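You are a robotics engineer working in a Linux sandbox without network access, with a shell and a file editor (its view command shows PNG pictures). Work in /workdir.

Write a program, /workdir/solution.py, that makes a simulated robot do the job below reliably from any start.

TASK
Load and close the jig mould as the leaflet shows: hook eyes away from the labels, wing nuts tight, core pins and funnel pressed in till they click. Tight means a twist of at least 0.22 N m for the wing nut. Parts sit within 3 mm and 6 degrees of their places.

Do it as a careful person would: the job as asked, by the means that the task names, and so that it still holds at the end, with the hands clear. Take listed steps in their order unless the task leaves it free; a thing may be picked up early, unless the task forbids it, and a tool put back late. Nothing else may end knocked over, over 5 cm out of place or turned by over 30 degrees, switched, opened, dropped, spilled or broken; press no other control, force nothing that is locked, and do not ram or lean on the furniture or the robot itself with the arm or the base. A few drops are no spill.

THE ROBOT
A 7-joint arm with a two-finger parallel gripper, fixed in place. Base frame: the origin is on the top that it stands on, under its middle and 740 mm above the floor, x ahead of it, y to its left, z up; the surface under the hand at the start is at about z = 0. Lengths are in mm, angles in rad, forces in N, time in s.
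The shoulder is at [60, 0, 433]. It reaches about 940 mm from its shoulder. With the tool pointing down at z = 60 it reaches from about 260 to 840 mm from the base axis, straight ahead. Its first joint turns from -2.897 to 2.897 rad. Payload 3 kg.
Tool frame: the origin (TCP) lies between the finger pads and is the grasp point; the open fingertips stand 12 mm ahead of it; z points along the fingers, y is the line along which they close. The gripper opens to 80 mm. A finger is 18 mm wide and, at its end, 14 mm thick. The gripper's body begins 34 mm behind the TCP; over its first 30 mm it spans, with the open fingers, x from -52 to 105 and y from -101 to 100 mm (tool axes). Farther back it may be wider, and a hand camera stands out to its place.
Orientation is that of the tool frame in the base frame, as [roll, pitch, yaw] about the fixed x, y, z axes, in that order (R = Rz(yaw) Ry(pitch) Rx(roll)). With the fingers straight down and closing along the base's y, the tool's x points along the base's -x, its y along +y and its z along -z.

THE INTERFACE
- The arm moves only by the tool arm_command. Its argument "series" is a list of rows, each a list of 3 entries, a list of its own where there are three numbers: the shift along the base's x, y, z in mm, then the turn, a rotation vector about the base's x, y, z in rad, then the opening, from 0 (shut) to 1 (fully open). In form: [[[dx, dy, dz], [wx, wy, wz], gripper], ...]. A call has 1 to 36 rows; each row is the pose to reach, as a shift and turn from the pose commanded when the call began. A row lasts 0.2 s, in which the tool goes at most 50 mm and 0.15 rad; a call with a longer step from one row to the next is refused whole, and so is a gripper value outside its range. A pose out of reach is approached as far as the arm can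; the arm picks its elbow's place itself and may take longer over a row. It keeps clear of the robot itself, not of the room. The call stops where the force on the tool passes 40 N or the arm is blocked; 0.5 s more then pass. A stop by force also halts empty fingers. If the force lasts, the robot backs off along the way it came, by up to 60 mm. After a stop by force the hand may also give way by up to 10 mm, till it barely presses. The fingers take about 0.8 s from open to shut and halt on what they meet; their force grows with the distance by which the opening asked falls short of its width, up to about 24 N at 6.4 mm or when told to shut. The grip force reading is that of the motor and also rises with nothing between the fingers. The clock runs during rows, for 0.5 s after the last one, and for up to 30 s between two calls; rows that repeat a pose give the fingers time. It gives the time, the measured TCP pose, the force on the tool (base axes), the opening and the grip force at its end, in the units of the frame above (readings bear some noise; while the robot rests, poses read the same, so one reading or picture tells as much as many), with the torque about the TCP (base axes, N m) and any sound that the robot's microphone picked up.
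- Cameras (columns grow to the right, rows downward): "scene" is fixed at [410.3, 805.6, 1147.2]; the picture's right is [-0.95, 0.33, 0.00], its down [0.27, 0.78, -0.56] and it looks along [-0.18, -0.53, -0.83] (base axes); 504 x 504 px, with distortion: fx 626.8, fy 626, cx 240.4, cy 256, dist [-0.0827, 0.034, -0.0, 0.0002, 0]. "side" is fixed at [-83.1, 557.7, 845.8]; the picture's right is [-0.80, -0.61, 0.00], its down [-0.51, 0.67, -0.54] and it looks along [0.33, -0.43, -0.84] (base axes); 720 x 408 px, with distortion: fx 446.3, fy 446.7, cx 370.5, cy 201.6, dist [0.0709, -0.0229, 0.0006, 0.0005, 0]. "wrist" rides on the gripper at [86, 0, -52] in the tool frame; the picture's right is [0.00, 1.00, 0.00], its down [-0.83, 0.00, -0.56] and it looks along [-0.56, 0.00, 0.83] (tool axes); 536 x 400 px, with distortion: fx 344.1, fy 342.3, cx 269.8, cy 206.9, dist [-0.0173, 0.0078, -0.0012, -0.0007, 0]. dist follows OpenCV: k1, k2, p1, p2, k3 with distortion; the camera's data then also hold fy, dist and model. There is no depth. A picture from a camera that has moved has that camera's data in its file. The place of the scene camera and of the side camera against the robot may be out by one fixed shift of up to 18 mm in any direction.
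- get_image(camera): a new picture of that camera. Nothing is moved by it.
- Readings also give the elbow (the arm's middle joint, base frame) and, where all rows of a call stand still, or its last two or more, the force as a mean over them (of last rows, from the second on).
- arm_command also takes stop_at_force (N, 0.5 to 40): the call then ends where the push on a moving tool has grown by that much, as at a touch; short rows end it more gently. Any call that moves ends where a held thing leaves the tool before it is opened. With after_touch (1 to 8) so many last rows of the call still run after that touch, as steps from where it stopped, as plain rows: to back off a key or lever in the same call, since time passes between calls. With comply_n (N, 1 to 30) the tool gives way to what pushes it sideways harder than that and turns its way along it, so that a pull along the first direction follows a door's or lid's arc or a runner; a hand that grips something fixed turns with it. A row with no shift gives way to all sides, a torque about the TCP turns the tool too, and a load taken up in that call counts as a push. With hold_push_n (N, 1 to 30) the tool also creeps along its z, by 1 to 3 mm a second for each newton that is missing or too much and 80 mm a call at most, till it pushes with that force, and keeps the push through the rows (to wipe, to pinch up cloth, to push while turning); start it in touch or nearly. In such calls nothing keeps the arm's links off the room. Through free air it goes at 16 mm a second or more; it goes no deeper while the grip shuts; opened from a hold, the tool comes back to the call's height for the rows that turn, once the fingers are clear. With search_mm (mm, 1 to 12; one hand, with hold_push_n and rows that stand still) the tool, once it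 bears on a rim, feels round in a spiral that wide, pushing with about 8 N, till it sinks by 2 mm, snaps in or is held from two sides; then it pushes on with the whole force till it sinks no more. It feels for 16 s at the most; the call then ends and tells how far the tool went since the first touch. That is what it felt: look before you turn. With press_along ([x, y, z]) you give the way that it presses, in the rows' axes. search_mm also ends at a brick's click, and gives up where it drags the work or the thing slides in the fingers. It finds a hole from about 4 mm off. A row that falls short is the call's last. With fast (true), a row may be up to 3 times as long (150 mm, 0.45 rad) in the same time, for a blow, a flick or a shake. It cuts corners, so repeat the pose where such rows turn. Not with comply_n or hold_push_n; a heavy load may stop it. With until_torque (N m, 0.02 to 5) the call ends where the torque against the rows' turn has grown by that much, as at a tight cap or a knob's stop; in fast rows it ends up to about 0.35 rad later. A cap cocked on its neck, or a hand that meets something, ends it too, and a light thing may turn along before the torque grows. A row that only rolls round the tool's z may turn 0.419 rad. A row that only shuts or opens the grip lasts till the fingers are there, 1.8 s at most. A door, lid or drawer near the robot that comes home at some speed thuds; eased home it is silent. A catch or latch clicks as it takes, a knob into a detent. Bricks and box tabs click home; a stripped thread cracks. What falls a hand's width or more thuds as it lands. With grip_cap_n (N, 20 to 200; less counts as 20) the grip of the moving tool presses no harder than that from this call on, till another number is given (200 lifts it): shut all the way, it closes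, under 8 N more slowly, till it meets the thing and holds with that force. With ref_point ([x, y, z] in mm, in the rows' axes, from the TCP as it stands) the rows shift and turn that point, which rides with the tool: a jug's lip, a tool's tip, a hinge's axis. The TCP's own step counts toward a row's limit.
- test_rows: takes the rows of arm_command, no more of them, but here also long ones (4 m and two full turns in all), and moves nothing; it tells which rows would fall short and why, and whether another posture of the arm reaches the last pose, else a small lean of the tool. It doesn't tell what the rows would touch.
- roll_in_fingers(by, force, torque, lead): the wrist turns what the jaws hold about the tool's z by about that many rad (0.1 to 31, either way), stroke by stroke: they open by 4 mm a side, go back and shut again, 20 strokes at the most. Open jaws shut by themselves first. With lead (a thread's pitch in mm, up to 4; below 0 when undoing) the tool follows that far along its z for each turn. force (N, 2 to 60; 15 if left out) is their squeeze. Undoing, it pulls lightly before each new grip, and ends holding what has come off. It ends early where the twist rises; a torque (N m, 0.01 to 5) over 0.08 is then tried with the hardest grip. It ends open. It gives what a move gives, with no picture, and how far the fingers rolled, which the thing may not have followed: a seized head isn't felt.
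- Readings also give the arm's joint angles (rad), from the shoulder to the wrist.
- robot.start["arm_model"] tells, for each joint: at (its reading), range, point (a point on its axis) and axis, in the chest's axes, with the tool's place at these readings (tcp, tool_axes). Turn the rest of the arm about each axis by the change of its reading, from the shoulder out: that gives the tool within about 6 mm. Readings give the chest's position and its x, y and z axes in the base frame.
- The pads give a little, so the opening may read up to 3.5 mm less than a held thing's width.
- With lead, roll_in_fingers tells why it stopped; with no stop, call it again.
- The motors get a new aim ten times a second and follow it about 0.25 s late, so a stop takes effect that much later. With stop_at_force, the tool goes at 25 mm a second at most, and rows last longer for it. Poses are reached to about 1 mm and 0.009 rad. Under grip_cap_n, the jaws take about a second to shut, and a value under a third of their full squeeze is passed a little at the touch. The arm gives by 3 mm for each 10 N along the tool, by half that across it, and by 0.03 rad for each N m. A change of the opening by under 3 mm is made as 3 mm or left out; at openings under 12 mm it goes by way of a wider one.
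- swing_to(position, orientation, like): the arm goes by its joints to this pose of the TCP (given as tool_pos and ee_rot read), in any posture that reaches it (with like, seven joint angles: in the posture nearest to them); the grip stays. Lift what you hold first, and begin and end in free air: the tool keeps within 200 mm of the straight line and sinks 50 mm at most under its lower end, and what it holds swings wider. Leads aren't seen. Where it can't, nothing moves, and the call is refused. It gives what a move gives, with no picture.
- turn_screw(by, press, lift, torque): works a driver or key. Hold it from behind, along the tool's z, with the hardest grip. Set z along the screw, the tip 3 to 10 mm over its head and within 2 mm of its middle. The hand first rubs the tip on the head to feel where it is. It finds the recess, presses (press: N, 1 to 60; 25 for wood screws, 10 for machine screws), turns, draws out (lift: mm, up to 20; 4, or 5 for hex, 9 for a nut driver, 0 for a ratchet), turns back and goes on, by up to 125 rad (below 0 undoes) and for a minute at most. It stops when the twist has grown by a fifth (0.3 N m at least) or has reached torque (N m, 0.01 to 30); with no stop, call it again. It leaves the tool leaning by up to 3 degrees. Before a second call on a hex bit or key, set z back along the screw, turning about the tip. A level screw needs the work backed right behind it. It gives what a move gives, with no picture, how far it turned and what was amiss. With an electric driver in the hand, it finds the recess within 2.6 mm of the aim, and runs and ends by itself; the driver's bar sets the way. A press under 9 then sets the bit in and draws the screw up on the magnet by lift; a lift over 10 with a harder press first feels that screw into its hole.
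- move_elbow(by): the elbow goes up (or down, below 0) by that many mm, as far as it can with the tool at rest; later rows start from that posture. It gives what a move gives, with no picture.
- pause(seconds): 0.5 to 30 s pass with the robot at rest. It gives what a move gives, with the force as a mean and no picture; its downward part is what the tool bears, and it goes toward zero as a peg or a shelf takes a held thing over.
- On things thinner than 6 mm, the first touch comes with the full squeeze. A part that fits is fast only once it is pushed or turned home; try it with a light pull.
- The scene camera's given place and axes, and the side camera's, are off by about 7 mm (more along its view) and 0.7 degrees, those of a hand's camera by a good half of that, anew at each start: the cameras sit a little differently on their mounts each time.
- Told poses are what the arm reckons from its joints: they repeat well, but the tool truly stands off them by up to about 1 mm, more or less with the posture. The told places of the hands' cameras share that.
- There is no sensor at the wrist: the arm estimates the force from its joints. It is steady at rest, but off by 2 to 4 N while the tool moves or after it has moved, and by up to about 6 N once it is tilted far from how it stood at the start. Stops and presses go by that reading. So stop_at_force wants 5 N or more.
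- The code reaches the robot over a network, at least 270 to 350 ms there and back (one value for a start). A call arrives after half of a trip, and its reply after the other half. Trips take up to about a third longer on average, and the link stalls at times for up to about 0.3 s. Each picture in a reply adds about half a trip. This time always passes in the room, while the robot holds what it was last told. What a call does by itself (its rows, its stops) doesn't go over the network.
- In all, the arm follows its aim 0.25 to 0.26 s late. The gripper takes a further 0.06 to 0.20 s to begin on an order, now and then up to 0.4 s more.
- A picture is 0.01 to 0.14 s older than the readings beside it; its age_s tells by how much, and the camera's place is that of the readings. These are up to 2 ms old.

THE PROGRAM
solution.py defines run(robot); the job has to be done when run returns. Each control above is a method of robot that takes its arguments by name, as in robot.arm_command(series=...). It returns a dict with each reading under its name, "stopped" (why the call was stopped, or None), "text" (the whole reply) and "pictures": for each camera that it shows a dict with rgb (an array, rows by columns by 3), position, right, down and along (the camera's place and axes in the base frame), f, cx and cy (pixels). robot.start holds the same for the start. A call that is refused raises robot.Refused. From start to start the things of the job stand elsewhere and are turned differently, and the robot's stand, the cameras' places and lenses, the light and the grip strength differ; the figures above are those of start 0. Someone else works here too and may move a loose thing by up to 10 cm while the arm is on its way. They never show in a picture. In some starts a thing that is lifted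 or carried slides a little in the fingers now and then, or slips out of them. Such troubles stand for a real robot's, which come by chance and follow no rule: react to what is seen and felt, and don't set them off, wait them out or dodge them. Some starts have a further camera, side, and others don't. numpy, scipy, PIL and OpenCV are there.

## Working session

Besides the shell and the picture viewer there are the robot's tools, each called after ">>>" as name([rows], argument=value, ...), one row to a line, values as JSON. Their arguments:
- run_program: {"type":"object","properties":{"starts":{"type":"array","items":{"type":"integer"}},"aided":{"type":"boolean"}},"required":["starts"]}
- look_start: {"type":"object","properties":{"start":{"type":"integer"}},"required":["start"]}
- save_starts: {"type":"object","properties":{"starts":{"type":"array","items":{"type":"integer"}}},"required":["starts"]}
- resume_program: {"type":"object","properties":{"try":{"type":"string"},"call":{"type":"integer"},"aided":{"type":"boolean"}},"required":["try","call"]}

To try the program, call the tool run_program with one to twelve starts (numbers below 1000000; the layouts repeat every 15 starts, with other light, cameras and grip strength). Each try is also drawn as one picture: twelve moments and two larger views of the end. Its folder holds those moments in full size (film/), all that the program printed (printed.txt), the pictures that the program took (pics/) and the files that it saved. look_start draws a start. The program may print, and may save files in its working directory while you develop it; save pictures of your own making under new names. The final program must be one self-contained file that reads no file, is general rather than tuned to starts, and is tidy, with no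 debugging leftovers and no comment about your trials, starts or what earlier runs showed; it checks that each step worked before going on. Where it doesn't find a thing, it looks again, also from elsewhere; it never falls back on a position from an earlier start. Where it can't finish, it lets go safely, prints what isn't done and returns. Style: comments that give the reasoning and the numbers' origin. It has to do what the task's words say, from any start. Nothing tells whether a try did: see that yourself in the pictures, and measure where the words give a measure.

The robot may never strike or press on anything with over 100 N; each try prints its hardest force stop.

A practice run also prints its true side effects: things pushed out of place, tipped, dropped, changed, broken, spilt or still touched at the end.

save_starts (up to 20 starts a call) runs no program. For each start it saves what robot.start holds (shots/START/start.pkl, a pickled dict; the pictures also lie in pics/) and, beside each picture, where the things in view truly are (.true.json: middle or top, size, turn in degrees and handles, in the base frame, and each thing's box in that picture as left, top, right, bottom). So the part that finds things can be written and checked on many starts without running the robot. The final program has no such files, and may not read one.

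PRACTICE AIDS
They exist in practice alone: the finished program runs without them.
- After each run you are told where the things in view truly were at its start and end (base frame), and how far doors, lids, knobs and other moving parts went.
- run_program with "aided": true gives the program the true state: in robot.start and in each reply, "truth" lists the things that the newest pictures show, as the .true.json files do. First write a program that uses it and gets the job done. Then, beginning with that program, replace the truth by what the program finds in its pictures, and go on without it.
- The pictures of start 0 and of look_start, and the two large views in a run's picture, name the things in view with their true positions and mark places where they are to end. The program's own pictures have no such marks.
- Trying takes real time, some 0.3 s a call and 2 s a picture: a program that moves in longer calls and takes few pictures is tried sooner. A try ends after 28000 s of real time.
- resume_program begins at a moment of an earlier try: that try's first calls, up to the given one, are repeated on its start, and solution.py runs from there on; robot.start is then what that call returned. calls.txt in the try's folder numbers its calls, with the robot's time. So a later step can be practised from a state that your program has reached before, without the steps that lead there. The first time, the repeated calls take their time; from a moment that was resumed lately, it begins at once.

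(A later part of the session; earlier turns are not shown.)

```bash
cd /workdir; cat src/e_bench.py
```

```text
# ----------------------------------------------------------------------------------------------
# What stands where
# ----------------------------------------------------------------------------------------------

# The wrist camera's told pose on the hand: it looks 0.597 rad away from the fingers' direction.
TOLD_MOUNT = pose(86.2, 0, -51.9) @ turn([0, -0.597, 0]) @ pose(yaw=PI / 2)
# The hand behind the fingers: its body in two steps, the box on its back, the camera and the wrist.
HAND = boxes((-22, 22, -101, 101, -60, -34), (-32, 32, -101, 101, -100, -50), (-52, -28, -17, 17, -78, -44),
             (22, 105, -16, 16, -66, -34), (-46, 46, -46, 46, -220, -100))
# The robot's own plate, which hangs over the table, and its column with the 30 mm that the controller keeps.
STAND = boxes((-200, 149, -130, 220, 75, 100), (-10, 162, -60, 60, 115, 430), (-10, 135, -100, 100, 115, 430))
CARRY = 115  # at this height every load passes over the studs and nuts, and the arm still reaches its own foot


def finger_boxes(opening, tip=12):
    return np.vstack([boxes((-9, 9, *sorted((side * opening / 2, side * (opening / 2 + out))), z0, z1))
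                      for side in (-1, 1) for out, z0, z1 in ((14.5, -6, tip), (20, -16, -6), (27, -34, -16))])


def raised(place):
    """The tool pose at the carrying height, or higher where it leans so that the camera hangs low."""
    return at_height(place, max(CARRY, 90 + place[2, 3] - lowest(place, HAND)))


class Thing:
    """Something on the table. Once it is in the mould, `seat` is its pose in the mould's frame.

    A `fallen` part may lie anyhow; while it is `astray`, its place is only where it was last known.
    """

    def __init__(self, name, shape, place):
        self.name, self.shape, self.place, self.home = name, shape, place, place
        self.seat, self.fallen, self.astray = None, False, False
        self.parted = None  # where the hand last let go of it
        self.trials = 0  # how often it was sought since it was last picked up

    @property
    def middle(self):
        return apply(self.place, self.shape.middle)


class Bench:
    """The things on the table as the camera has found them, and what the hand holds."""

    def __init__(self, robot, arm):
        self.robot, self.arm, self.mount, self.wood = robot, arm, TOLD_MOUNT, None
        self.things, self.views, self.mould, self.held, self.in_hand = [], [], None, None, None
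        self.ghosts = []  # places at which a fallen part seemed to lie, but the fingers found nothing
        self.strangers = np.zeros((0, 4, 3))  # boxes round whatever else stands near

    def look(self, without=None):
        picture = self.robot.get_image(camera="wrist")["pictures"]["wrist"]
        camera = pose(*picture["position"])
        camera[:3, :3] = Rotation.from_matrix(np.array([picture[axis] for axis in ("right", "down", "along")]).T).as_matrix()
        tool = camera @ inverse(TOLD_MOUNT)
        self.arm.error = tool[:3, 3] - self.arm.reading["tool_pos"]
        if self.held:
            self.held.place = tool @ self.in_hand
        return View(picture, tool, self.arm.width, self.mount, self.wood, self.located(without))

    def located(self, *but):
        return [thing for thing in self.things if not thing.astray and thing not in but]

    def loose(self, name):
        return [thing for thing in self.things if thing.name == name and thing.seat is None]

    def seated(self, name=None):
        return [thing for thing in self.things if thing.seat is not None and name in (None, thing.name)]

    def seat(self, thing, seat):
        thing.seat, thing.place = seat, self.mould.place @ seat

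    # --- room for the hand

    def obstacles(self, *but):
        return np.vstack([STAND] + [moved(thing.place, thing.shape.boxes) for thing in self.located(self.held, *but)])

    def clear(self, path):
        """Whether the hand and its load pass everything that is known by 2 mm or more."""
        solids = [HAND, finger_boxes(self.arm.width)] + ([moved(self.in_hand, self.held.shape.boxes)] if self.held else [])
        solids, obstacles = np.vstack(solids), self.obstacles()
        return all(gap(moved(place, solids), obstacles) > 2 for place in between(path[0], path, 25))

    def travel(self, goal, then=()):
        self.arm.travel(goal, then, self.clear, 30 if self.held else 40)

    def travel_over(self, thing):
        """Stand above a part in the mould, with the fingers closing along the mould or as nearly so as may be."""
        self.arm.rise(CARRY)
        overs = [hand(*thing.middle[:2], CARRY, yaw_of(self.mould.place) + half + aside)
                 for aside in (0, 0.5, -0.5) for half in (-PI / 2, PI / 2)]
        for over in sorted(overs[:2], key=lambda over: np.linalg.norm(turn_between(self.arm.place, over))) + overs[2:]:
            with contextlib.suppress(NoWay):
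                return self.travel(over)
        raise NoWay(f"no way to look at the {thing.name}")

    def free_spots(self):
        """The roomiest spots that are in easy reach and so near the things' first places that the table is known there."""
        homes = np.array([thing.home[:2, 3] for thing in self.things if thing.shape is not LEAFLET])
        solids, azimuth = np.vstack([self.obstacles(), self.strangers]), to_polar(self.mould.place)[1]
        spots = [from_polar([radius, azimuth + aside, 0, 0, 0, 0])[:2, 3] for radius in range(320, 561, 40)
                 for aside in np.arange(-1.5, 1.5, 0.1)]
        rated = [(min(130, gap(boxes((x - 1, x + 1, y - 1, y + 1, 0, 20)), solids)) - 0.03 * distance(pose(x, y), self.arm.place), x, y)
                 for x, y in spots if np.linalg.norm(homes - (x, y), axis=1).min() < 120]
        return [(x, y) for room, x, y in sorted(rated, reverse=True)[:8] if room > 40]

    # --- looking round

    def look_down_at(self, x, y):
        """A picture of that spot from 330 mm, above the leaflets; None if the arm cannot get there.

        The camera looks straight down, except far out, where the arm's reach ends.
        """
        radius, azimuth = to_polar(pose(x, y))[:2]
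        for lean in np.clip((820 - radius) / 300, 0, 1) * np.array([0.597, 0.3, 0]):
            camera = hand(0, 0, 330, 0, lean) @ TOLD_MOUNT
            ahead = camera[0, 3] - camera[2, 3] * camera[0, 2] / camera[2, 2]
            try:
                self.climb()
                self.travel(from_polar([max(radius, 315) - ahead, azimuth, 330, azimuth, 0, lean]))
                return self.look()
            except NoWay:
                continue
        return None

    def climb(self):
        """Come up to the height of the survey, away from the column and from the leaflet."""
        azimuth = to_polar(self.arm.place)[1]
        for aside in (0, 0.4, -0.4, 0.8, -0.8):
            goal = from_polar([350, azimuth + aside, CARRY, azimuth + aside, 0, 0])
            if self.arm.height < 250 and self.clear([goal, at_height(goal, 330)]):
                with contextlib.suppress(NoWay):
                    self.travel(goal, [at_height(goal, 330)])
                    self.arm.go(at_height(goal, 330))
        self.arm.rise(330, 40)

    def descend(self):
        """Come down to the carrying height where there is room."""
        azimuth = to_polar(self.mould.place)[1]
        for aside in (0, 0.4, -0.4, 0.8, -0.8):
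            goal = from_polar([350, azimuth + aside, CARRY, azimuth + aside, 0, 0])
            if self.clear([at_height(goal, 330), goal]) and gap(moved(goal, HAND), self.strangers) > 30:
                with contextlib.suppress(NoWay):
                    self.travel(at_height(goal, 300), [goal])
                    return self.arm.go(goal)
        raise Trouble("no room to bring the hand down")

    def views_of(self, spots):
        """Pictures of the spots, taken in one sweep round the robot from its nearer end."""
        spots = sorted(spots, key=lambda spot: to_polar(pose(*spot))[1])
        ends = [abs(to_polar(pose(*spot))[1] - to_polar(self.arm.place)[1]) for spot in (spots[0], spots[-1])]
        views = [self.look_down_at(*spot) for spot in (spots if ends[0] <= ends[1] else spots[::-1])]
        return [view for view in views if view]

    def views_round(self, spot):
        """Up to three pictures of a spot from close by, each from another side."""
        views, arm = [], self.arm
        radius, azimuth = to_polar(pose(*spot[:2]))[:2]
        yaws = list(yaw_of(arm.place) + np.arange(0, 2 * PI, PI / 4))
        while yaws and len(views) < 3:
            yaws.sort(key=lambda yaw: abs(wrapped(yaw - yaw_of(arm.place))))
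            with contextlib.suppress(NoWay):
                self.travel(from_polar([np.clip(radius, 225, 720), azimuth, CARRY + 25, yaws.pop(0), 0, 0]))
                views.append(self.look())
        return views

    def sightings(self, kind, views):
        """The poses at which the views show a kind of thing that is not yet known, the surest first."""
        found, height = [], kind.height
        for view in views:
            eye = view.camera[:3, 3]
            for score, place in view.search(kind, height, view.middle(), 380):
                top = apply(place, kind.rings[0][1].mean(0))
                behind = (eye + (top - eye) * (eye[2] + 2) / (eye[2] - top[2]))[None]
                taller = [thing for thing in self.located() if thing.place[2, 3] + thing.shape.top > height + 3
                          and not (thing.shape is HOLDER and kind.shape in IN_HOLES)]
                if not any(thing.shape.hides(apply(inverse(thing.place), behind), apply(inverse(thing.place), eye), 2)[0]
                           for thing in taller):
                    found.append((score, place))
        # What stands at the height that was assumed is seen at the same place from elsewhere.
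        ranked = [(score + 0.3 * max([other for other, there in found if there is not place and distance(there, place) < 4],
                                     default=0), place) for score, place in found if score > 0.48 and to_polar(place)[0] < 880]
        places = []
        for _, place in sorted(ranked, key=lambda sighting: -sighting[0]):
            if all(distance(place, other) > 18 for other in places + [thing.place for thing in self.loose(kind.name)]):
                places.append(place)
        return places

    def enter(self, wanted, views):
        """Add the things that the views show, up to the wanted numbers. Tells whether all are known."""
        for name, count in wanted.items():
            missing = count - len(self.loose(name))
            if missing > 0:
                self.things += [Thing(name, KINDS[name].shape, place) for place in self.sightings(KINDS[name], views)[:missing]]
        return all(len(self.loose(name)) == count for name, count in wanted.items())

    def find_mould(self):
        """Look round the robot till the mould's base is seen, and calibrate the camera on the way."""
        views = []
        for radius, degrees in ((320, (-90, -55, -20, 15, 50)), (580, range(-100, 61, 27)), (380, (-160, -125, 85, 120, 155))):
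            views += self.views_of([AXIS + radius * np.array([np.cos(a), np.sin(a)]) for a in np.radians(degrees)])
            # Most of what is seen is the table's top; all tints are judged against its colour.
            self.wood = np.median([chroma(view.image[::4, ::4]) for view in views], (0, 1, 2))
            for view in views:
                view.wood = self.wood
            self.mount = calibrate(views, TOLD_MOUNT)
            if self.enter({"mould base": 1}, views):
                self.mould = self.things[0]
                return views
        raise Trouble("the mould's base was not found")

    def find_mould_again(self):
        """Seek the mould round its last place, by its cover once that is on."""
        top = self.uppermost()
        for x, y in ((0, 0), (0, 90), (-110, 40), (110, 40)):
            view = self.look_down_at(*apply(self.mould.place, (x, y, 0))[:2])
            if view is None:
                continue
            if self.fit_mould(view) > 0.4:
                return
            view.things = []
            for score, place in view.search(KINDS[top.name], top.place[2, 3], top.place[:2, 3], 150)[:1]:
                if score > 0.35:
                    self.move_mould(at_height(place, 0))
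                    self.mould.home = self.mould.place
                    return
        raise Trouble("the mould was not found again")

    def survey(self, wanted):
        """Find the wanted loose things anew: round the mould first, then further out, then by the robot."""
        first = self.mould is None
        views = self.find_mould() if first else self.find_mould_again() or []
        former = [thing for name in wanted for thing in self.loose(name) if thing.astray or not thing.fallen]
        self.things = [thing for thing in self.things if thing not in former]
        rounds = [[(-290, -60), (-290, 120), (0, 190), (280, 100), (280, -60)],
                  [(-430, -150), (-450, 50), (-330, 270), (-130, 60), (130, 60), (330, 270), (450, 50), (430, -170)]]
        for spots in rounds:
            views += self.views_of(apply(self.mould.place, [(*spot, 0) for spot in spots])[:, :2])
            if first and spots is rounds[0]:
                self.mount = calibrate(views, self.mount, [(BASE, self.mould.place)])
                self.enter({"leaflet": 1}, views)
            if self.enter(wanted, views):
                break
        self.views = views
        self.enter_rack(views)
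        self.enter_holder()
        # What is no longer found may have been knocked over; it is sought from close by when its turn comes.
        for thing in sorted(former, key=lambda old: -min([distance(old.place, new.place) for new in self.loose(old.name)], default=0)):
            if len(self.loose(thing.name)) < wanted[thing.name]:
                self.things.append(thing)
                self.lose(thing)
        if first:
            self.enter_strangers(views)
        self.descend()

    def enter_holder(self):
        """The pins wait in a row along one side of their holder, the funnel on the other."""
        pins, funnels = ([thing.place[:2, 3] for thing in self.loose(name) if not thing.fallen] for name in ("core pin", "funnel"))
        if len(pins) == 4 and funnels:
            middle = np.mean(pins, 0)
            along, across = np.linalg.svd(pins - middle)[2]
            place = pose(*middle + across * np.dot(funnels[0] - middle, across) / 2, 0, np.arctan2(along[1], along[0]))
            self.things = [thing for thing in self.things if thing.shape is not HOLDER] + [Thing("holder", HOLDER, place)]

    def enter_rack(self, views):
        """The hooks' rack lies under any hook that waits, in one of four ways."""
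        hooks = [hook for hook in self.loose("hook") if not hook.fallen]
        places = [at_height(hook.place @ pose(-x), 0) for hook in hooks[:1] for x in POCKETS]
        fits = [(support * len(view.visible_edges(RACK, place)), place) for view in views for guess in places
                for place, support in [view.fit(RACK, guess, [3, 3, 0, 0, 0, 0.03])]]
        if fits:
            place = max(fits, key=lambda fit: fit[0])[1]
            if not self.loose("rack"):
                self.things.append(Thing("rack", RACK, place))
            self.loose("rack")[0].place = place

    def enter_strangers(self, views):
        """Put boxes round the spots near the parts through which no view sees the table's wood."""
        parts = np.array([thing.place[:2, 3] for thing in self.things if thing.name != "leaflet"])
        spots = dots(*(np.arange(low - 200, high + 200, 15) for low, high in zip(parts.min(0), parts.max(0))), 0)
        spots = spots[np.linalg.norm(spots[:, None, :2] - parts, axis=2).min(1) < 200]
        for middle, *edges in self.obstacles():
            flat = np.array([edge * (1, 1, 0) for edge in edges if np.hypot(*edge[:2]) > 1])
            along = np.abs((spots - middle) @ unit(flat).T) - np.linalg.norm(flat, axis=1)
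            spots = spots[along.max(1) > 45]
        heights = np.zeros(len(spots))
        standing = np.ones(len(spots), bool)
        for z in (10, 50, 90, 130):
            shown, free = np.zeros(len(spots), bool), np.zeros(len(spots), bool)
            for view in views:
                shows = view.shows(spots + (0, 0, z))
                shown |= shows
                free |= shows & (view.likeness(("wood", ring(4, z)), np.c_[spots, heights * 0]) > 0.3)
            standing &= ~free & (shown | (z > 10))
            heights[standing] = z + 30
        self.strangers = boxes(*[(x - 8, x + 8, y - 8, y + 8, 0, top) for (x, y, _), top in zip(spots, heights) if top])

    # --- parts that have fallen

    def lose(self, thing):
        if thing is self.held:
            thing.place, self.held = self.arm.place @ self.in_hand, None
        if thing.parted is None:
            thing.parted = thing.middle
        thing.seat, thing.fallen, thing.astray = None, True, True

    def refute(self, thing):
        """Note that the fallen part could not be taken where it seemed to lie."""
        self.ghosts.append(thing.middle)
        self.lose(thing)

    def find_again(self, thing):
        """Seek a part that has gone astray: where it was last, and round about unless it is plainly there."""
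        self.arm.rise(CARRY)
        self.arm.grip(80)
        spots = [thing.parted, *(thing.parted + ring(135, 0, count=6))]
        score, place = 0.2, None
        for spot in [thing.middle] + spots[int(np.hypot(*(thing.middle - thing.parted)[:2]) < 40):]:
            views = self.views_round(spot)
            if self.back_in_hole(thing, views):
                thing.place, thing.fallen, thing.astray = thing.home, False, False
                return
            for sighting in seek_fallen(thing.name, views, spot, 85) if len(views) > 1 else ():
                if sighting[0] > score and self.may_lie(thing, sighting[1]):
                    score, place = sighting
            if score > 0.45:
                break
        if place is None:
            raise Lost(f"the {thing.name} was not found again")
        thing.place, thing.astray = place, False

    def back_in_hole(self, thing, views):
        """Whether two views show the part standing in the holder as it did at first."""
        return thing.shape in IN_HOLES and sum(
            score > 0.45 and distance(place, thing.home) < 4 for view in views
            for score, place in view.search(KINDS[thing.name], thing.home[2, 3], thing.home[:2, 3], 5, most=1)) > 1

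    def may_lie(self, thing, place):
        """Whether a sighting can be the part: it is no other one, and none that was tried in vain."""
        middle = apply(place, thing.shape.middle)
        for other in self.located():
            if other.shape in (thing.shape, DOWEL, PIN, NUT) and np.hypot(*(other.middle - middle)[:2]) < 6 \
                    and abs(other.middle - middle)[2] < other.shape.size + 2:
                return False
        # A pin on its head looks much like one that stands in a hole.
        holes = [thing.home, *(self.mould.place @ pose(x + PIN_X, PIN_Y) for x in POCKETS)]
        if thing.shape is PIN and place[2, 2] > 0.8 and all(np.hypot(*(hole - place)[:2, 3]) > 4 for hole in holes):
            return False
        return sum(np.linalg.norm(middle - ghost) < 6 for ghost in self.ghosts) < 3

    # --- measuring from close by

    def measure(self, thing, reach=12):
        """Measure a loose thing anew. Tells whether it is still within reach of where it was."""
        view, twist = self.look(without=thing), 0.3 * bool(KINDS[thing.name].period)
        if thing.fallen:
            score, place = refine(thing.name, thing.place, [view], [1, 1, 0, 0, 0, 1 / thing.shape.size])
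            found = score > 0.25
        else:
            place, support = view.locate(thing.shape, thing.place, reach, twist, [3, 3, 0, 0, 0, twist / 4])
            found = support > 0.45
        if found:
            thing.place = place
        return found

    def follow(self, thing, riders, reach):
        """Measure a thing that is slid about, and move what lies on it along."""
        self.arm.grip(80)
        place, support = self.look(without=thing).locate(thing.shape, thing.place, reach, reach / 50, [2, 2, 0, 0, 0, 0.03])
        if support < 0.3:
            raise Lost(f"the {thing.name} is not where it was")
        if thing.shape is RACK:  # its long rails do not show a shift along them
            place = place @ pose(-(inverse(thing.place) @ place)[0, 3])
        for member in (*riders, thing):
            member.place = place @ inverse(thing.place) @ member.place

    def measure_mould(self, view, reach=20):
        """Measure the mould anew. Tells whether it is still within reach of where it was."""
        before, top = self.mould.place, self.uppermost()
        if self.fit_mould(view) > 0.4:
            return True
        place, _ = view.locate(top.shape, top.place, reach, 0.1, [2, 2, 0, 0, 0, 0.03], top)
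        self.move_mould(at_height(place, before[2, 3]))
        if self.fit_mould(view) > 0.45:
            return True
        self.move_mould(before)
        return False

    def uppermost(self):
        return (self.seated("cover") or [self.mould])[0]

    def fit_mould(self, view):
        """Fit the base together with all that is seated in it, and give the share of edges explained."""
        start = self.mould.place
        members = [(self.mould, np.eye(4))] + [(thing, thing.seat) for thing in self.seated() if thing.shape in (COVER, INSERT)]
        sights = [(view, thing.shape, lambda change, seat=seat: adjusted(start, change) @ seat, thing) for thing, seat in members]
        change, support = fit_edges(sights, [3, 3, 0.6, 0.003, 0.003, 0.02], (7, 5, 3, 2, 1.5, 1.5))
        counts = [len(view.visible_edges(shape, placing(change), but)) for _, shape, placing, but in sights]
        support = np.dot(support, counts) / max(sum(counts), 1)
        if support > 0.4:
            self.move_mould(adjusted(start, change))
        return support

    def move_mould(self, place):
        """It stands on the table, whose height the arm knows to about 1 mm."""
        self.mould.place = pose(*place[:2, 3], np.clip(place[2, 3], -1.2, 1.2), yaw_of(place))
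        for thing in self.seated():
            thing.place = self.mould.place @ thing.seat

    def measure_held(self, view):
        """Find the load's pose in the hand, and give the share of its edges that is explained.

        It is taken to be where it was, unless a slide or a turn between the pads fits clearly better.
        """
        thing = self.held

        def fitted(start, doubt):
            sight = view, thing.shape, lambda change: adjusted(view.tool, change) @ start, thing
            change, support = fit_edges([sight], doubt, (4, 2.5, 1.5, 1.5))
            return support[0], adjusted(np.eye(4), change) @ start

        def oddness(in_hand):
            """A part seen end on looks alike when it is turned and when it is shifted; the lesser move is believed."""
            return 0.01 * distance(in_hand, self.in_hand) + 0.6 * np.linalg.norm(turn_between(in_hand, self.in_hand))

        support, in_hand = fitted(self.in_hand, [0.6, 0.3, 0.4, 0.008, 0.012, 0.008])
        slides = np.array([pose(x, 0, z) @ turn([0, pitch, 0]) @ self.in_hand for x in np.arange(-16, 16.1)
                           for z in np.arange(-5, 14.1) for pitch in np.arange(-0.42, 0.43, 0.07)])
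        edges = view.visible_edges(thing.shape, thing.place, thing)
        if len(edges) < 6:
            return 0.0
        scores = view.agreement(edges[::len(edges) // 90 + 1], view.tool @ slides, 1.5).reshape(-1, 13)
        level = slides.reshape(-1, 13, 4, 4)[np.argsort(-scores[:, 6])[:9:3], 6]
        merit = support - oddness(in_hand) + 0.06
        for slide in (*level, *slides[np.argsort(-scores.ravel())[:40:8]]):
            other_support, other = fitted(slide, [1.5, 0.3, 1.5, 0.01, 0.04, 0.01])
            # A slide along the line of sight hardly shows, so a better fit is no evidence of one.
            pixels = view.project(edges, view.tool @ np.array([self.in_hand, other]))[0]
            if other_support - oddness(other) > merit and np.linalg.norm(pixels[0] - pixels[1], axis=1).mean() > 3:
                merit, support, in_hand = other_support - oddness(other), other_support, other
        self.in_hand, thing.place = in_hand, view.tool @ in_hand
        return support
```

```bash
cd /workdir; cat src/f_hands.py
```

```text
# ----------------------------------------------------------------------------------------------
# Picking up and bringing to the mould
# ----------------------------------------------------------------------------------------------

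class Grip:
    """The hand's pose on a part, the opening to come with, and the width that a good hold reads."""

    def __init__(self, place, opening, width, cost=0.0):
        self.place, self.opening, self.width, self.cost = place, opening, width, cost

    def way(self, thing):
        """The hand's poses on its way to the thing: at the carrying height, 40 mm off, and there."""
        there = thing.place @ self.place
        near = there @ pose(z=-40)
        return raised(near), near, there


def tips_at(x, y, z, yaw, lean):
    """The tool pose that has the fingertips at that point; the more they lean, the more it is their lower corner."""
    aside = np.clip(13 * lean, -9, 9)
    return hand(x, y, z + (9 - abs(aside)) * abs(np.sin(lean)), yaw, lean) @ pose(aside, 0, -12)


def all_round(z, opening, width):
    return [Grip(tips_at(0, 0, z, yaw, lean), opening, width, 1.5 * abs(lean))
            for yaw in np.arange(0, 2 * PI, PI / 8) for lean in LEANS]


# On the table the camera limits the lean one way, and the box on the hand's back the other.
LEANS = (0, 0.3, -0.35, 0.55, 0.84)
ACROSS = (-PI / 2, PI / 2)  # the fingers close along the part's x
# The fingertips reach 12 mm past the TCP; these heights leave them 2 mm or more above what lies beneath.
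GRIPS = {
    INSERT: [Grip(hand(0, y, 23.5, yaw, lean), 48, 31.5, cost + 1.5 * abs(lean)) for yaw in ACROSS
             for y, cost in ((-14, 0), (-26, 0.15), (25, 0.15), (32, 0.4)) for lean in (0, -0.2, 0.2, -0.4)]
    + [Grip(hand(0, 0, 23.5, yaw, lean), 80, 71.5, 0.8 + 1.5 * abs(lean)) for yaw in (0, PI) for lean in (0, -0.2, -0.4)],
    HOOK: [Grip(hand(-9, 7.5, 10.2, yaw), 16, 1.2) for yaw in ACROSS],  # by its shank, over the rack's channel
    DOWEL: all_round(25, 30, 11.2),
    COVER: [Grip(hand(0, BOSS_Y, 25, yaw), 56, 31.7) for yaw in ACROSS],
    WASHER: all_round(2.5, 40, 20.6),
    # Up to 0.5 rad off its wings the pads still hold the nut by its hub.
    NUT: [Grip(hand(0, 0, 14.5, yaw + aside), 34, 15.2, abs(aside) / 2) for yaw in (0, PI) for aside in (0, -0.42, 0.42)]
    + [Grip(hand(0, 0, 14.5, yaw), 54, 37.2, 0.6) for yaw in ACROSS],
    PIN: all_round(2.5, 28, 12.8),
    FUNNEL: all_round(5, 46, 29.6),
}


# Where a part that lies anyhow can be pinched: spot, closing line (None for any round its axis), opening, width.
PINCHES = {
    INSERT: [((0, y, 9), (1, 0, 0), 48, 31.5) for y in (-20, 26)] + [((0, 0, 9), (0, 1, 0), 80, 71.5)]
    + [((0, y, 9), (0, 0, 1), 34, 17.5) for y in (-26, 26)],
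    HOOK: [((-9, y, 1.1), (1, 0, 0), 16, 1.2) for y in (9, 1, 16.5)],
    DOWEL: [((0, 0, 35), None, 30, 11.2)],
    COVER: [],
    WASHER: [((0, 0, 4), None, 40, 20.6)],
    NUT: [((0, 0, 14), (1, 0, 0), 54, 37.2)],
    PIN: [((0, 0, 10), None, 28, 12.8)],
    FUNNEL: [((0, 0, 13), None, 46, 29.6)],
}


def pinches(thing, leans=LEANS):
    """Grips from above with a level closing line, however the part lies."""
    place, grips = thing.place, []
    for spot, closing, opening, width in PINCHES[thing.shape]:
        x, y, z = apply(place, spot)
        # A hook's wire is so thin that the fingertips have to go down till they touch what it lies on.
        z = z - 3.5 if thing.shape is HOOK else max(z - 8, thing.shape.foot(place) + 1.5)
        if closing:
            lines = [place[:3, :3] @ closing]
        else:
            lines = [unit(np.cross(place[:3, 2], (0, 0, 1)))] if tilt_of(place) > 0.3 else circle(0, 0, 0, 1, 8, 0, PI)[:, :3]
        grips += [Grip(inverse(place) @ tips_at(x, y, z, np.arctan2(-line[0], line[1]) + half, lean), opening, width, 0.2 + abs(lean))
                  for line in lines if abs(line[2]) < 0.4 for half in (0, PI) for lean in leans]
    return grips


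def right_way_up(thing):
    """Whether it can go to its seat as it lies. A pin that lies on its side can: the hand leans one way to
    pick it up and the other to put it in."""
    return thing.place[2, 2] > (-0.4 if thing.shape in IN_HOLES else 0.7)


def seating_grips(thing):
    """The grips in which a part can be put into its seat."""
    if not right_way_up(thing):
        return []
    if thing.shape is HOOK and thing.fallen:
        return pinches(thing)
    if thing.place[2, 2] > 0.7:
        return GRIPS[thing.shape]
    return [grip for grip in pinches(thing) if grip.place[2, 2] < -0.3]


def rolling(thing):
    """Grips in which a part that is not the right way up can be rolled towards that, and by how much.

    From one end of the leans to the other is 68 degrees, and the part drops the rest of a quarter turn.
    A hook has no side to rest on, so it is tipped past the upright, with the hand high enough for that.
    """
    first, last = (0.84, -0.95) if thing.shape is HOOK else (-0.35, 0.84)
    return [grip for grip in pinches(thing, [first]) if not right_way_up(thing) and
            (thing.place @ grip.place @ turn([0, last - first, 0]) @ inverse(grip.place))[2, 2] > thing.place[2, 2] + 0.4], last - first


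def touches(spots):
    """Ways to rest the shut fingertips, or one of the open ones, on one of these spots."""
    ways = []
    for spot, yaw, lean, aside in itertools.product(spots, np.arange(0, 2 * PI, PI / 8), (0, -0.3, 0.3, -0.5, 0.6), (0, -47, 47)):
        place = hand(*spot, yaw, lean) @ pose(7 * np.sign(lean), aside, -12)
        ways.append(Grip(place, 80 * bool(aside), 0, 0.5 * bool(aside) + 1.5 * abs(lean) + 0.004 * np.hypot(*spot[:2])))
    return ways


# The heavy mould slides out from between the pads unless one of them is behind the boss that it is drawn by.
TOWS = [Grip(hand(0, BOSS_Y, 27, yaw + aside), 56, 31.7, 2 * abs(aside)) for yaw in (0, PI)
        for aside in np.arange(-1.05, 1.1, 0.15)]
TOUCHES = {INSERT: touches(dots((-10, 0, 10), (-26, 26), 18)), RACK: touches(dots(np.arange(-72, 73, 24), (-19,), 18)),
           WASHER: touches([(0, 0, 8)])}
GIVE = 3.7  # by so much the pads' give may lessen the reading of a width
ANY_TURN = (DOWEL, WASHER, NUT, PIN, FUNNEL)  # these may go to their seats turned in any way


def awkwardness(place):
    """The wrist is at ease with the camera towards the robot, but near the column with it outwards."""
    radius, azimuth, _, yaw = to_polar(place)[:4]
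    return 0.12 * abs(wrapped(yaw - azimuth - PI * (radius < 300)))


class Hands:
    """Chooses grips, picks parts up and brings them over their seats."""

    def __init__(self, arm, bench):
        self.arm, self.bench, self.known_reach = arm, bench, {}
        self.mishaps = []  # the hand's poses in grips that came to nothing
        self.grip = self.origin = None  # how the load is held, and where it was taken from

    def in_reach(self, place):
        """Whether the arm's model finds a way down to the pose."""
        key = tuple(np.round(to_polar(place) / (15, 0.06, 15, 0.1, 0.1, 0.1)))
        if key not in self.known_reach:
            self.known_reach[key] = bool(self.arm.routes(self.arm.place, self.arm.joints, raised(place), [place], lambda path: True))
        return self.known_reach[key]

    def crowding(self, thing, grip):
        """A cost for how closely the hand would pass other things on its way to the grip."""
        # A fallen part may lie on other things, which the fingertips are then free to touch.
        solids = np.vstack([HAND, finger_boxes(grip.opening, 6.5 if thing.fallen else 12)])
        solids = np.vstack([moved(place, solids) for place in between(grip.way(thing)[0], grip.way(thing)[1:], 20)])
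        room = gap(solids, self.bench.obstacles(thing))
        if room < (1.5 if thing.fallen else 2.5) or lowest(thing.place @ grip.place, HAND) < 4:
            return np.inf
        return 0.03 * max(0, 12 - room) + 0.06 * max(0, 20 - gap(solids, self.bench.strangers))

    def seat_options(self, shape, seat, grip):
        """The seat, turned in the ways that are open to the part in this grip, the easiest first."""
        seats, solids, obstacles = [seat], HAND, self.bench.obstacles()
        if shape in ANY_TURN:
            seats = [spun(seat, yaw - yaw_of(seat @ grip)) for yaw in np.arange(0, 2 * PI, PI / 6)]
            solids = np.vstack([HAND, finger_boxes(2 * shape.rounds[0, 2] + 12, 5)])
        options = []
        for option in seats:
            there = self.bench.mould.place @ option @ grip
            way = np.vstack([moved(there, HAND), *(moved(shifted(there, z=up), solids) for up in (12, 30, 50))])
            if lowest(there, HAND) > 4 and gap(way, obstacles) > 3:
                options.append((awkwardness(there) + 0.5 * abs(np.cos(yaw_of(option @ grip))), option, there))
        return sorted(options, key=lambda option: option[0])

    def plans(self, things, seat=None, grips=None):
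        """The (thing, grip) that can be picked up and, if a seat is given, put there: the best first."""
        ways = []
        for thing in things:
            for grip in seating_grips(thing) if grips is None else grips:
                there = thing.place @ grip.place
                mishaps = sum(np.abs((there - mishap)[:3] * (20, 20, 20, 1)).max() < 4 for mishap in self.mishaps)
                ways.append((grip.cost + awkwardness(there) + 0.7 * mishaps, thing, grip))
        ways.sort(key=lambda way: way[0])
        for first in range(0, len(ways), 48):  # the rest is dear to work out, so the most promising go first
            plans = []
            for cost, thing, grip in ways[first:first + 48]:
                cost += self.crowding(thing, grip)
                if cost < np.inf:
                    options = [(0, None, None)] if seat is None else self.seat_options(thing.shape, seat, grip.place)
                    plans += [(cost + options[0][0], thing, grip, options)] if options else []
            for _, thing, grip, options in sorted(plans, key=lambda plan: plan[0]):
                if self.in_reach(thing.place @ grip.place) and any(there is None or self.in_reach(there) for _, _, there in options):
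                    yield thing, grip

    def come_over(self, plans, shift=(0, 0)):
        """Go above the first of the plans that the arm can follow; None if there is none."""
        self.arm.rise(CARRY)
        for thing, grip in itertools.islice(plans, 40):
            high, near, there = grip.way(thing)
            with contextlib.suppress(NoWay):
                self.bench.travel(high, [near, there, shifted(there, *shift)])
                return thing, grip
        return None

    def stand_over(self, point, depth):
        """An upright pose at the point from which the hand can go so far down, and up again.

        Close to the column the arm may have to take another posture for it.
        """
        arm = self.arm
        overs = [hand(*point, yaw_of(arm.place) + half) for half in (0, PI)]
        if arm.reaches([at_height(overs[0], arm.height), shifted(overs[0], z=-depth), shifted(overs[0], z=25)]):
            return overs[0]
        arm.rise(CARRY)
        for over in overs:
            with contextlib.suppress(NoWay):
                self.bench.travel(at_height(over, CARRY), [shifted(over, z=-depth)])
                return over
        raise Trouble("the hand cannot stand over the part")

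    def make_room(self, thing, parts, seat):
        """Slide a thing by the shortest free way to where the parts (itself, or those on it) can be taken."""
        bench, group = self.bench, [thing, *(part for part in parts if part is not thing)]
        places, others = [member.place for member in group], bench.obstacles(*group)
        least = min(4, gap(moved(thing.place, thing.shape.boxes), others) - 0.5)
        for (room, cost), reach, angle in itertools.product(((20, 0.2), (8, 0.5)), range(30, 151, 20), np.arange(0, 2 * PI, PI / 8)):
            shift = reach * np.array([np.cos(angle), np.sin(angle)])
            way = [moved(shifted(thing.place, *shift * share), thing.shape.boxes) for share in np.arange(0.125, 1.1, 0.125)]
            if gap(np.vstack(way), others) < least or gap(way[-1], np.vstack([others, bench.strangers])) < 15:
                continue
            for member, place in zip(group, places):
                member.place = shifted(place, *shift)
            roomy = all(any(gap(moved(part.place @ grip.place, HAND), others) > room
                            for _, grip in self.plans([part], seat, [grip for grip in GRIPS[part.shape] if grip.cost < cost]))
                        for part in parts)
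            for member, place in zip(group, places):
                member.place = place
            if roomy and self.slide(thing, shift, group[1:]):
                return
        raise NoWay(f"no room can be made round the {thing.name}")

    def slide(self, thing, shift, riders=()):
        """Draw a thing along the table under a fingertip. Tells whether the hand had a way to do so."""
        arm, bench = self.arm, self.bench
        others = bench.obstacles(thing, *riders)

        def free(touch):
            solids = moved(thing.place @ touch.place, np.vstack([HAND, finger_boxes(touch.opening)]))
            return all(gap(moved(pose(*np.multiply(shift, share)), solids), others) > 2.5 for share in np.arange(0, 1.1, 0.125))

        ways = sorted(TOUCHES[thing.shape], key=lambda touch: touch.cost + awkwardness(thing.place @ touch.place))
        plan = self.come_over(((thing, touch) for touch in ways if free(touch) and self.crowding(thing, touch) < np.inf), shift)
        if plan is None:
            return False
        bench.follow(thing, riders, 8)
        _, near, there = plan[1].way(thing)
        arm.grip(plan[1].opening)
        arm.go(at_height(near, arm.height), near, there @ pose(z=-8), step=20)
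        arm.feel(there @ pose(z=6))
        start = arm.place
        # The pads hold better than the table does; the push is kept above the error of its reading.
        arm.press(9, 3)
        for goal in between(start, [shifted(start, *shift)], 16):
            if arm.height < start[2, 3] - 5:  # the fingertip is slipping off
                break
            arm.press(9, 0, between(arm.place, [at_height(goal, arm.height)], 4))
        arm.ease()
        for member in (thing, *riders):
            member.place = shifted(member.place, *(arm.place - start)[:2, 3])
        arm.go(arm.place @ pose(z=-40), step=15)
        arm.rise(CARRY)
        bench.follow(thing, riders, 30)
        return True

    def pick(self, thing, grip):
        """From above the thing: look twice, since it may have been moved, and take it."""
        arm, bench = self.arm, self.bench
        arm.grip(grip.opening)
        self.mishaps.append(thing.place @ grip.place)  # till the part is in its seat
        try:
            for _ in range(2):
                if not bench.measure(thing) or self.crowding(thing, grip) == np.inf:
                    raise Lost(f"the {thing.name} is not where it was")
                _, near, there = grip.way(thing)
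                if arm.height > near[2, 3] + 10:
                    arm.go(at_height(near, arm.height), near, step=25)
            self.close_on(thing, grip, near, there)
        except Lost as trouble:
            if not thing.fallen:
                raise
            bench.refute(thing)
            raise Trouble(trouble)
        # The pads centre and square the part across themselves; along them it stays as it lay.
        x, _, z = (inverse(arm.place) @ there)[:3, 3]
        bench.held, bench.in_hand, self.grip, self.origin = thing, pose(x, 0, z) @ inverse(grip.place), grip, thing.place
        thing.parted = None
        arm.rise(arm.height + 15, step=5)  # pins and dowels are drawn out of holes
        arm.rise(CARRY)

    def close_on(self, thing, grip, near, there):
        arm = self.arm
        arm.trim(near)
        goal = shifted(arm.place, *(there - near)[:2, 3], there[2, 3] - arm.height)
        # The force reading swings in a quick move, so a stop counts only if it comes again in a slow one.
        arm.feel(goal @ pose(z=-8), step=3, force=7)
        if arm.feel(goal, step=1) and distance(arm.place, goal) > (4.5 if thing.fallen else 2):
            arm.go(near, step=15)
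            raise Lost(f"the fingers touched something on their way to the {thing.name}")
        if not max(0.3, grip.width - GIVE) < arm.grip(0) < grip.width + 2.5:
            arm.grip(grip.opening)
            arm.go(near, step=15)
            raise Lost(f"the fingers did not close on the {thing.name}")

    def holds(self):
        return self.bench.held is not None and self.arm.width > max(0.3, self.grip.width - 2 * GIVE)

    def check_hold(self, view):
        thing = self.bench.held
        if not self.holds() or self.bench.measure_held(view) < 0.3:
            raise Trouble(f"the {thing.name} is no longer in the fingers as it was")

    def bring(self, seat, hover):
        """Hold the load `hover` mm over its seat, as measured in pictures that show both."""
        arm, bench = self.arm, self.bench
        for _, seat, there in self.seat_options(bench.held.shape, seat, inverse(bench.in_hand)):
            with contextlib.suppress(NoWay):
                bench.travel(raised(there), [there])
                break
        else:
            raise NoWay(f"no way to the seat of the {bench.held.name}")
        self.align(seat, hover)
        return seat

    def align(self, seat, hover):
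        arm, bench = self.arm, self.bench
        for _ in range(5):
            view = bench.look()
            self.check_hold(view)
            # A camera that looks nearly level cannot measure the mould, and the cover may hide it.
            if view.camera[2, 2] < -0.5 and not bench.measure_mould(view) and bench.held.shape is not COVER:
                raise Lost("the mould is not where it was")
            goal = shifted(bench.mould.place @ seat, z=hover) @ inverse(bench.in_hand)
            if gap(moved(shifted(goal, z=-hover), HAND), bench.obstacles()) < 1:
                raise Trouble(f"the {bench.held.name} has turned in the fingers")
            settled = distance(arm.place, goal) < 2 and np.linalg.norm(turn_between(arm.place, goal)) < 0.03
            if arm.height > goal[2, 3] + 8:
                arm.go(at_height(goal, arm.height), shifted(goal, z=3), step=20)
            if arm.trim(goal) and settled:
                arm.trim(goal)
            if settled:
                return
        raise Trouble(f"the {bench.held.name} does not keep still in the fingers")

    def above(self, seat):
        """How far the load still is above its seat."""
        return (self.arm.place @ self.bench.in_hand - self.bench.mould.place @ seat)[2, 3]

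    def set_down(self, place):
        """Set the load down in that pose, which may be in a hole of the holder."""
        arm, bench, thing = self.arm, self.bench, self.bench.held
        there = place @ inverse(bench.in_hand)
        bench.travel(raised(there), [there])
        arm.go(shifted(there, z=16), step=20)
        arm.trim(shifted(there, z=16))
        arm.lower(there[2, 3] - 2, step=1.2)
        if thing.shape in IN_HOLES and not thing.fallen and arm.height > there[2, 3] + 4:
            arm.press(10, 5, search_mm=4)
        thing.place, bench.held = place, None
        arm.grip(self.grip.opening)
        arm.go(arm.place @ pose(z=-40), step=15)
        if thing.fallen or not bench.measure(thing, 5):
            bench.lose(thing)

    def put_back(self):
        """Take the load back to where it was; a part that had fallen goes to a free spot instead."""
        arm, bench = self.arm, self.bench
        arm.ease()
        arm.rise(arm.height + 15, step=5)
        arm.rise(CARRY)
        bench.measure_held(bench.look())
        if not bench.held.fallen:
            with contextlib.suppress(NoWay):
                return self.set_down(self.origin)
        self.set_aside(0, lambda: True)

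    def set_aside(self, roll, will_do):
        """Set the load down on a free spot as it lay, but rolled by so much, and if possible so that `will_do` holds."""
        bench, thing = self.bench, self.bench.held
        thing.fallen = True
        tool = self.origin @ self.grip.place @ turn([0, roll, 0])
        height = tool[2, 3] - min(thing.shape.foot(tool @ bench.in_hand), lowest(tool, finger_boxes(0)), lowest(tool, HAND) - 7)
        others = np.vstack([bench.obstacles(), bench.strangers])
        tools = [spun(shifted(tool, *np.array((x, y, height)) - tool[:3, 3]), yaw) for x, y in bench.free_spots()
                 for yaw in np.arange(0, 2 * PI, PI / 4)]
        # Room on both sides of the spot leaves the choice from which of them to take the part up again.
        rooms = [min(gap(moved(spun(there, half), HAND), others) for half in (0, PI)) for there in tools]
        tools = [there for _, there in sorted(zip(rooms, tools), key=lambda way: awkwardness(way[1]) - 0.02 * min(way[0], 40))
                 if gap(moved(there, HAND), others) > 8 and self.in_reach(there)][:24]
        for strict, there in itertools.product((True, False), tools):
            thing.place = there @ bench.in_hand
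            if not strict or will_do():
                with contextlib.suppress(NoWay):
                    return self.set_down(thing.place)
        raise NoWay(f"no free spot for the {thing.name}")

    def rearrange(self, thing, seat):
        """Roll a part over, or else move it to where it is better to get at. Tells whether there was a way to."""
        def goes_on():
            return any(self.plans([thing], seat)) or any(self.plans([thing], grips=rolling(thing)[0]))

        for grips, roll in (rolling(thing), (seating_grips(thing) + pinches(thing), 0)):
            plan = self.come_over(self.plans([thing], grips=grips))
            if plan:
                self.pick(*plan)
                self.set_aside(roll, lambda: roll or goes_on())
                return True
        return False

    def draw_mould(self, goal, near_enough):
        """Slide the covered mould along the table, by the cover's boss, till its middle is at the goal."""
        arm, bench = self.arm, self.bench
        cover = bench.seated("cover")[0]
        for _ in range(5):
            shift = goal - bench.mould.place[:2, 3]
            if np.hypot(*shift) < near_enough:
                return
            for shift in np.outer((1, 0.8, 0.6), shift):
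                tows = [tow for tow in TOWS if gap(moved(shifted(cover.place @ tow.place, *shift), HAND), STAND) > 3]
                plan = self.come_over(self.plans([cover], grips=tows), shift)
                if plan:
                    break
            else:
                raise NoWay("no way to the cover's boss")
            arm.grip(plan[1].opening)
            if not bench.measure_mould(bench.look()):
                raise Lost("the mould is not where it was")
            _, near, there = plan[1].way(cover)
            arm.go(near, step=20)
            self.close_on(cover, plan[1], near, there)
            # The arm and the pads give by about 6 mm before the mould follows.
            arm.command(between(arm.place, [shifted(arm.place, *shift + 6 * unit(shift))], 4))
            bench.move_mould(shifted(bench.mould.place, *shift))
            arm.grip(70)
            arm.rise(CARRY)
            if not bench.measure_mould(bench.look(), 40):
                raise Lost("the mould has not followed the hand")
        raise Trouble("the mould cannot be slid along the table")

    def let_go(self, seat, more):
        """Open by so much more than the part's width and leave it in the mould."""
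        thing, self.bench.held = self.bench.held, None
        self.bench.seat(thing, seat)
        self.arm.ease()
        self.arm.grip(self.grip.width + more)
        self.arm.rise(self.arm.height + 25, step=12)
```

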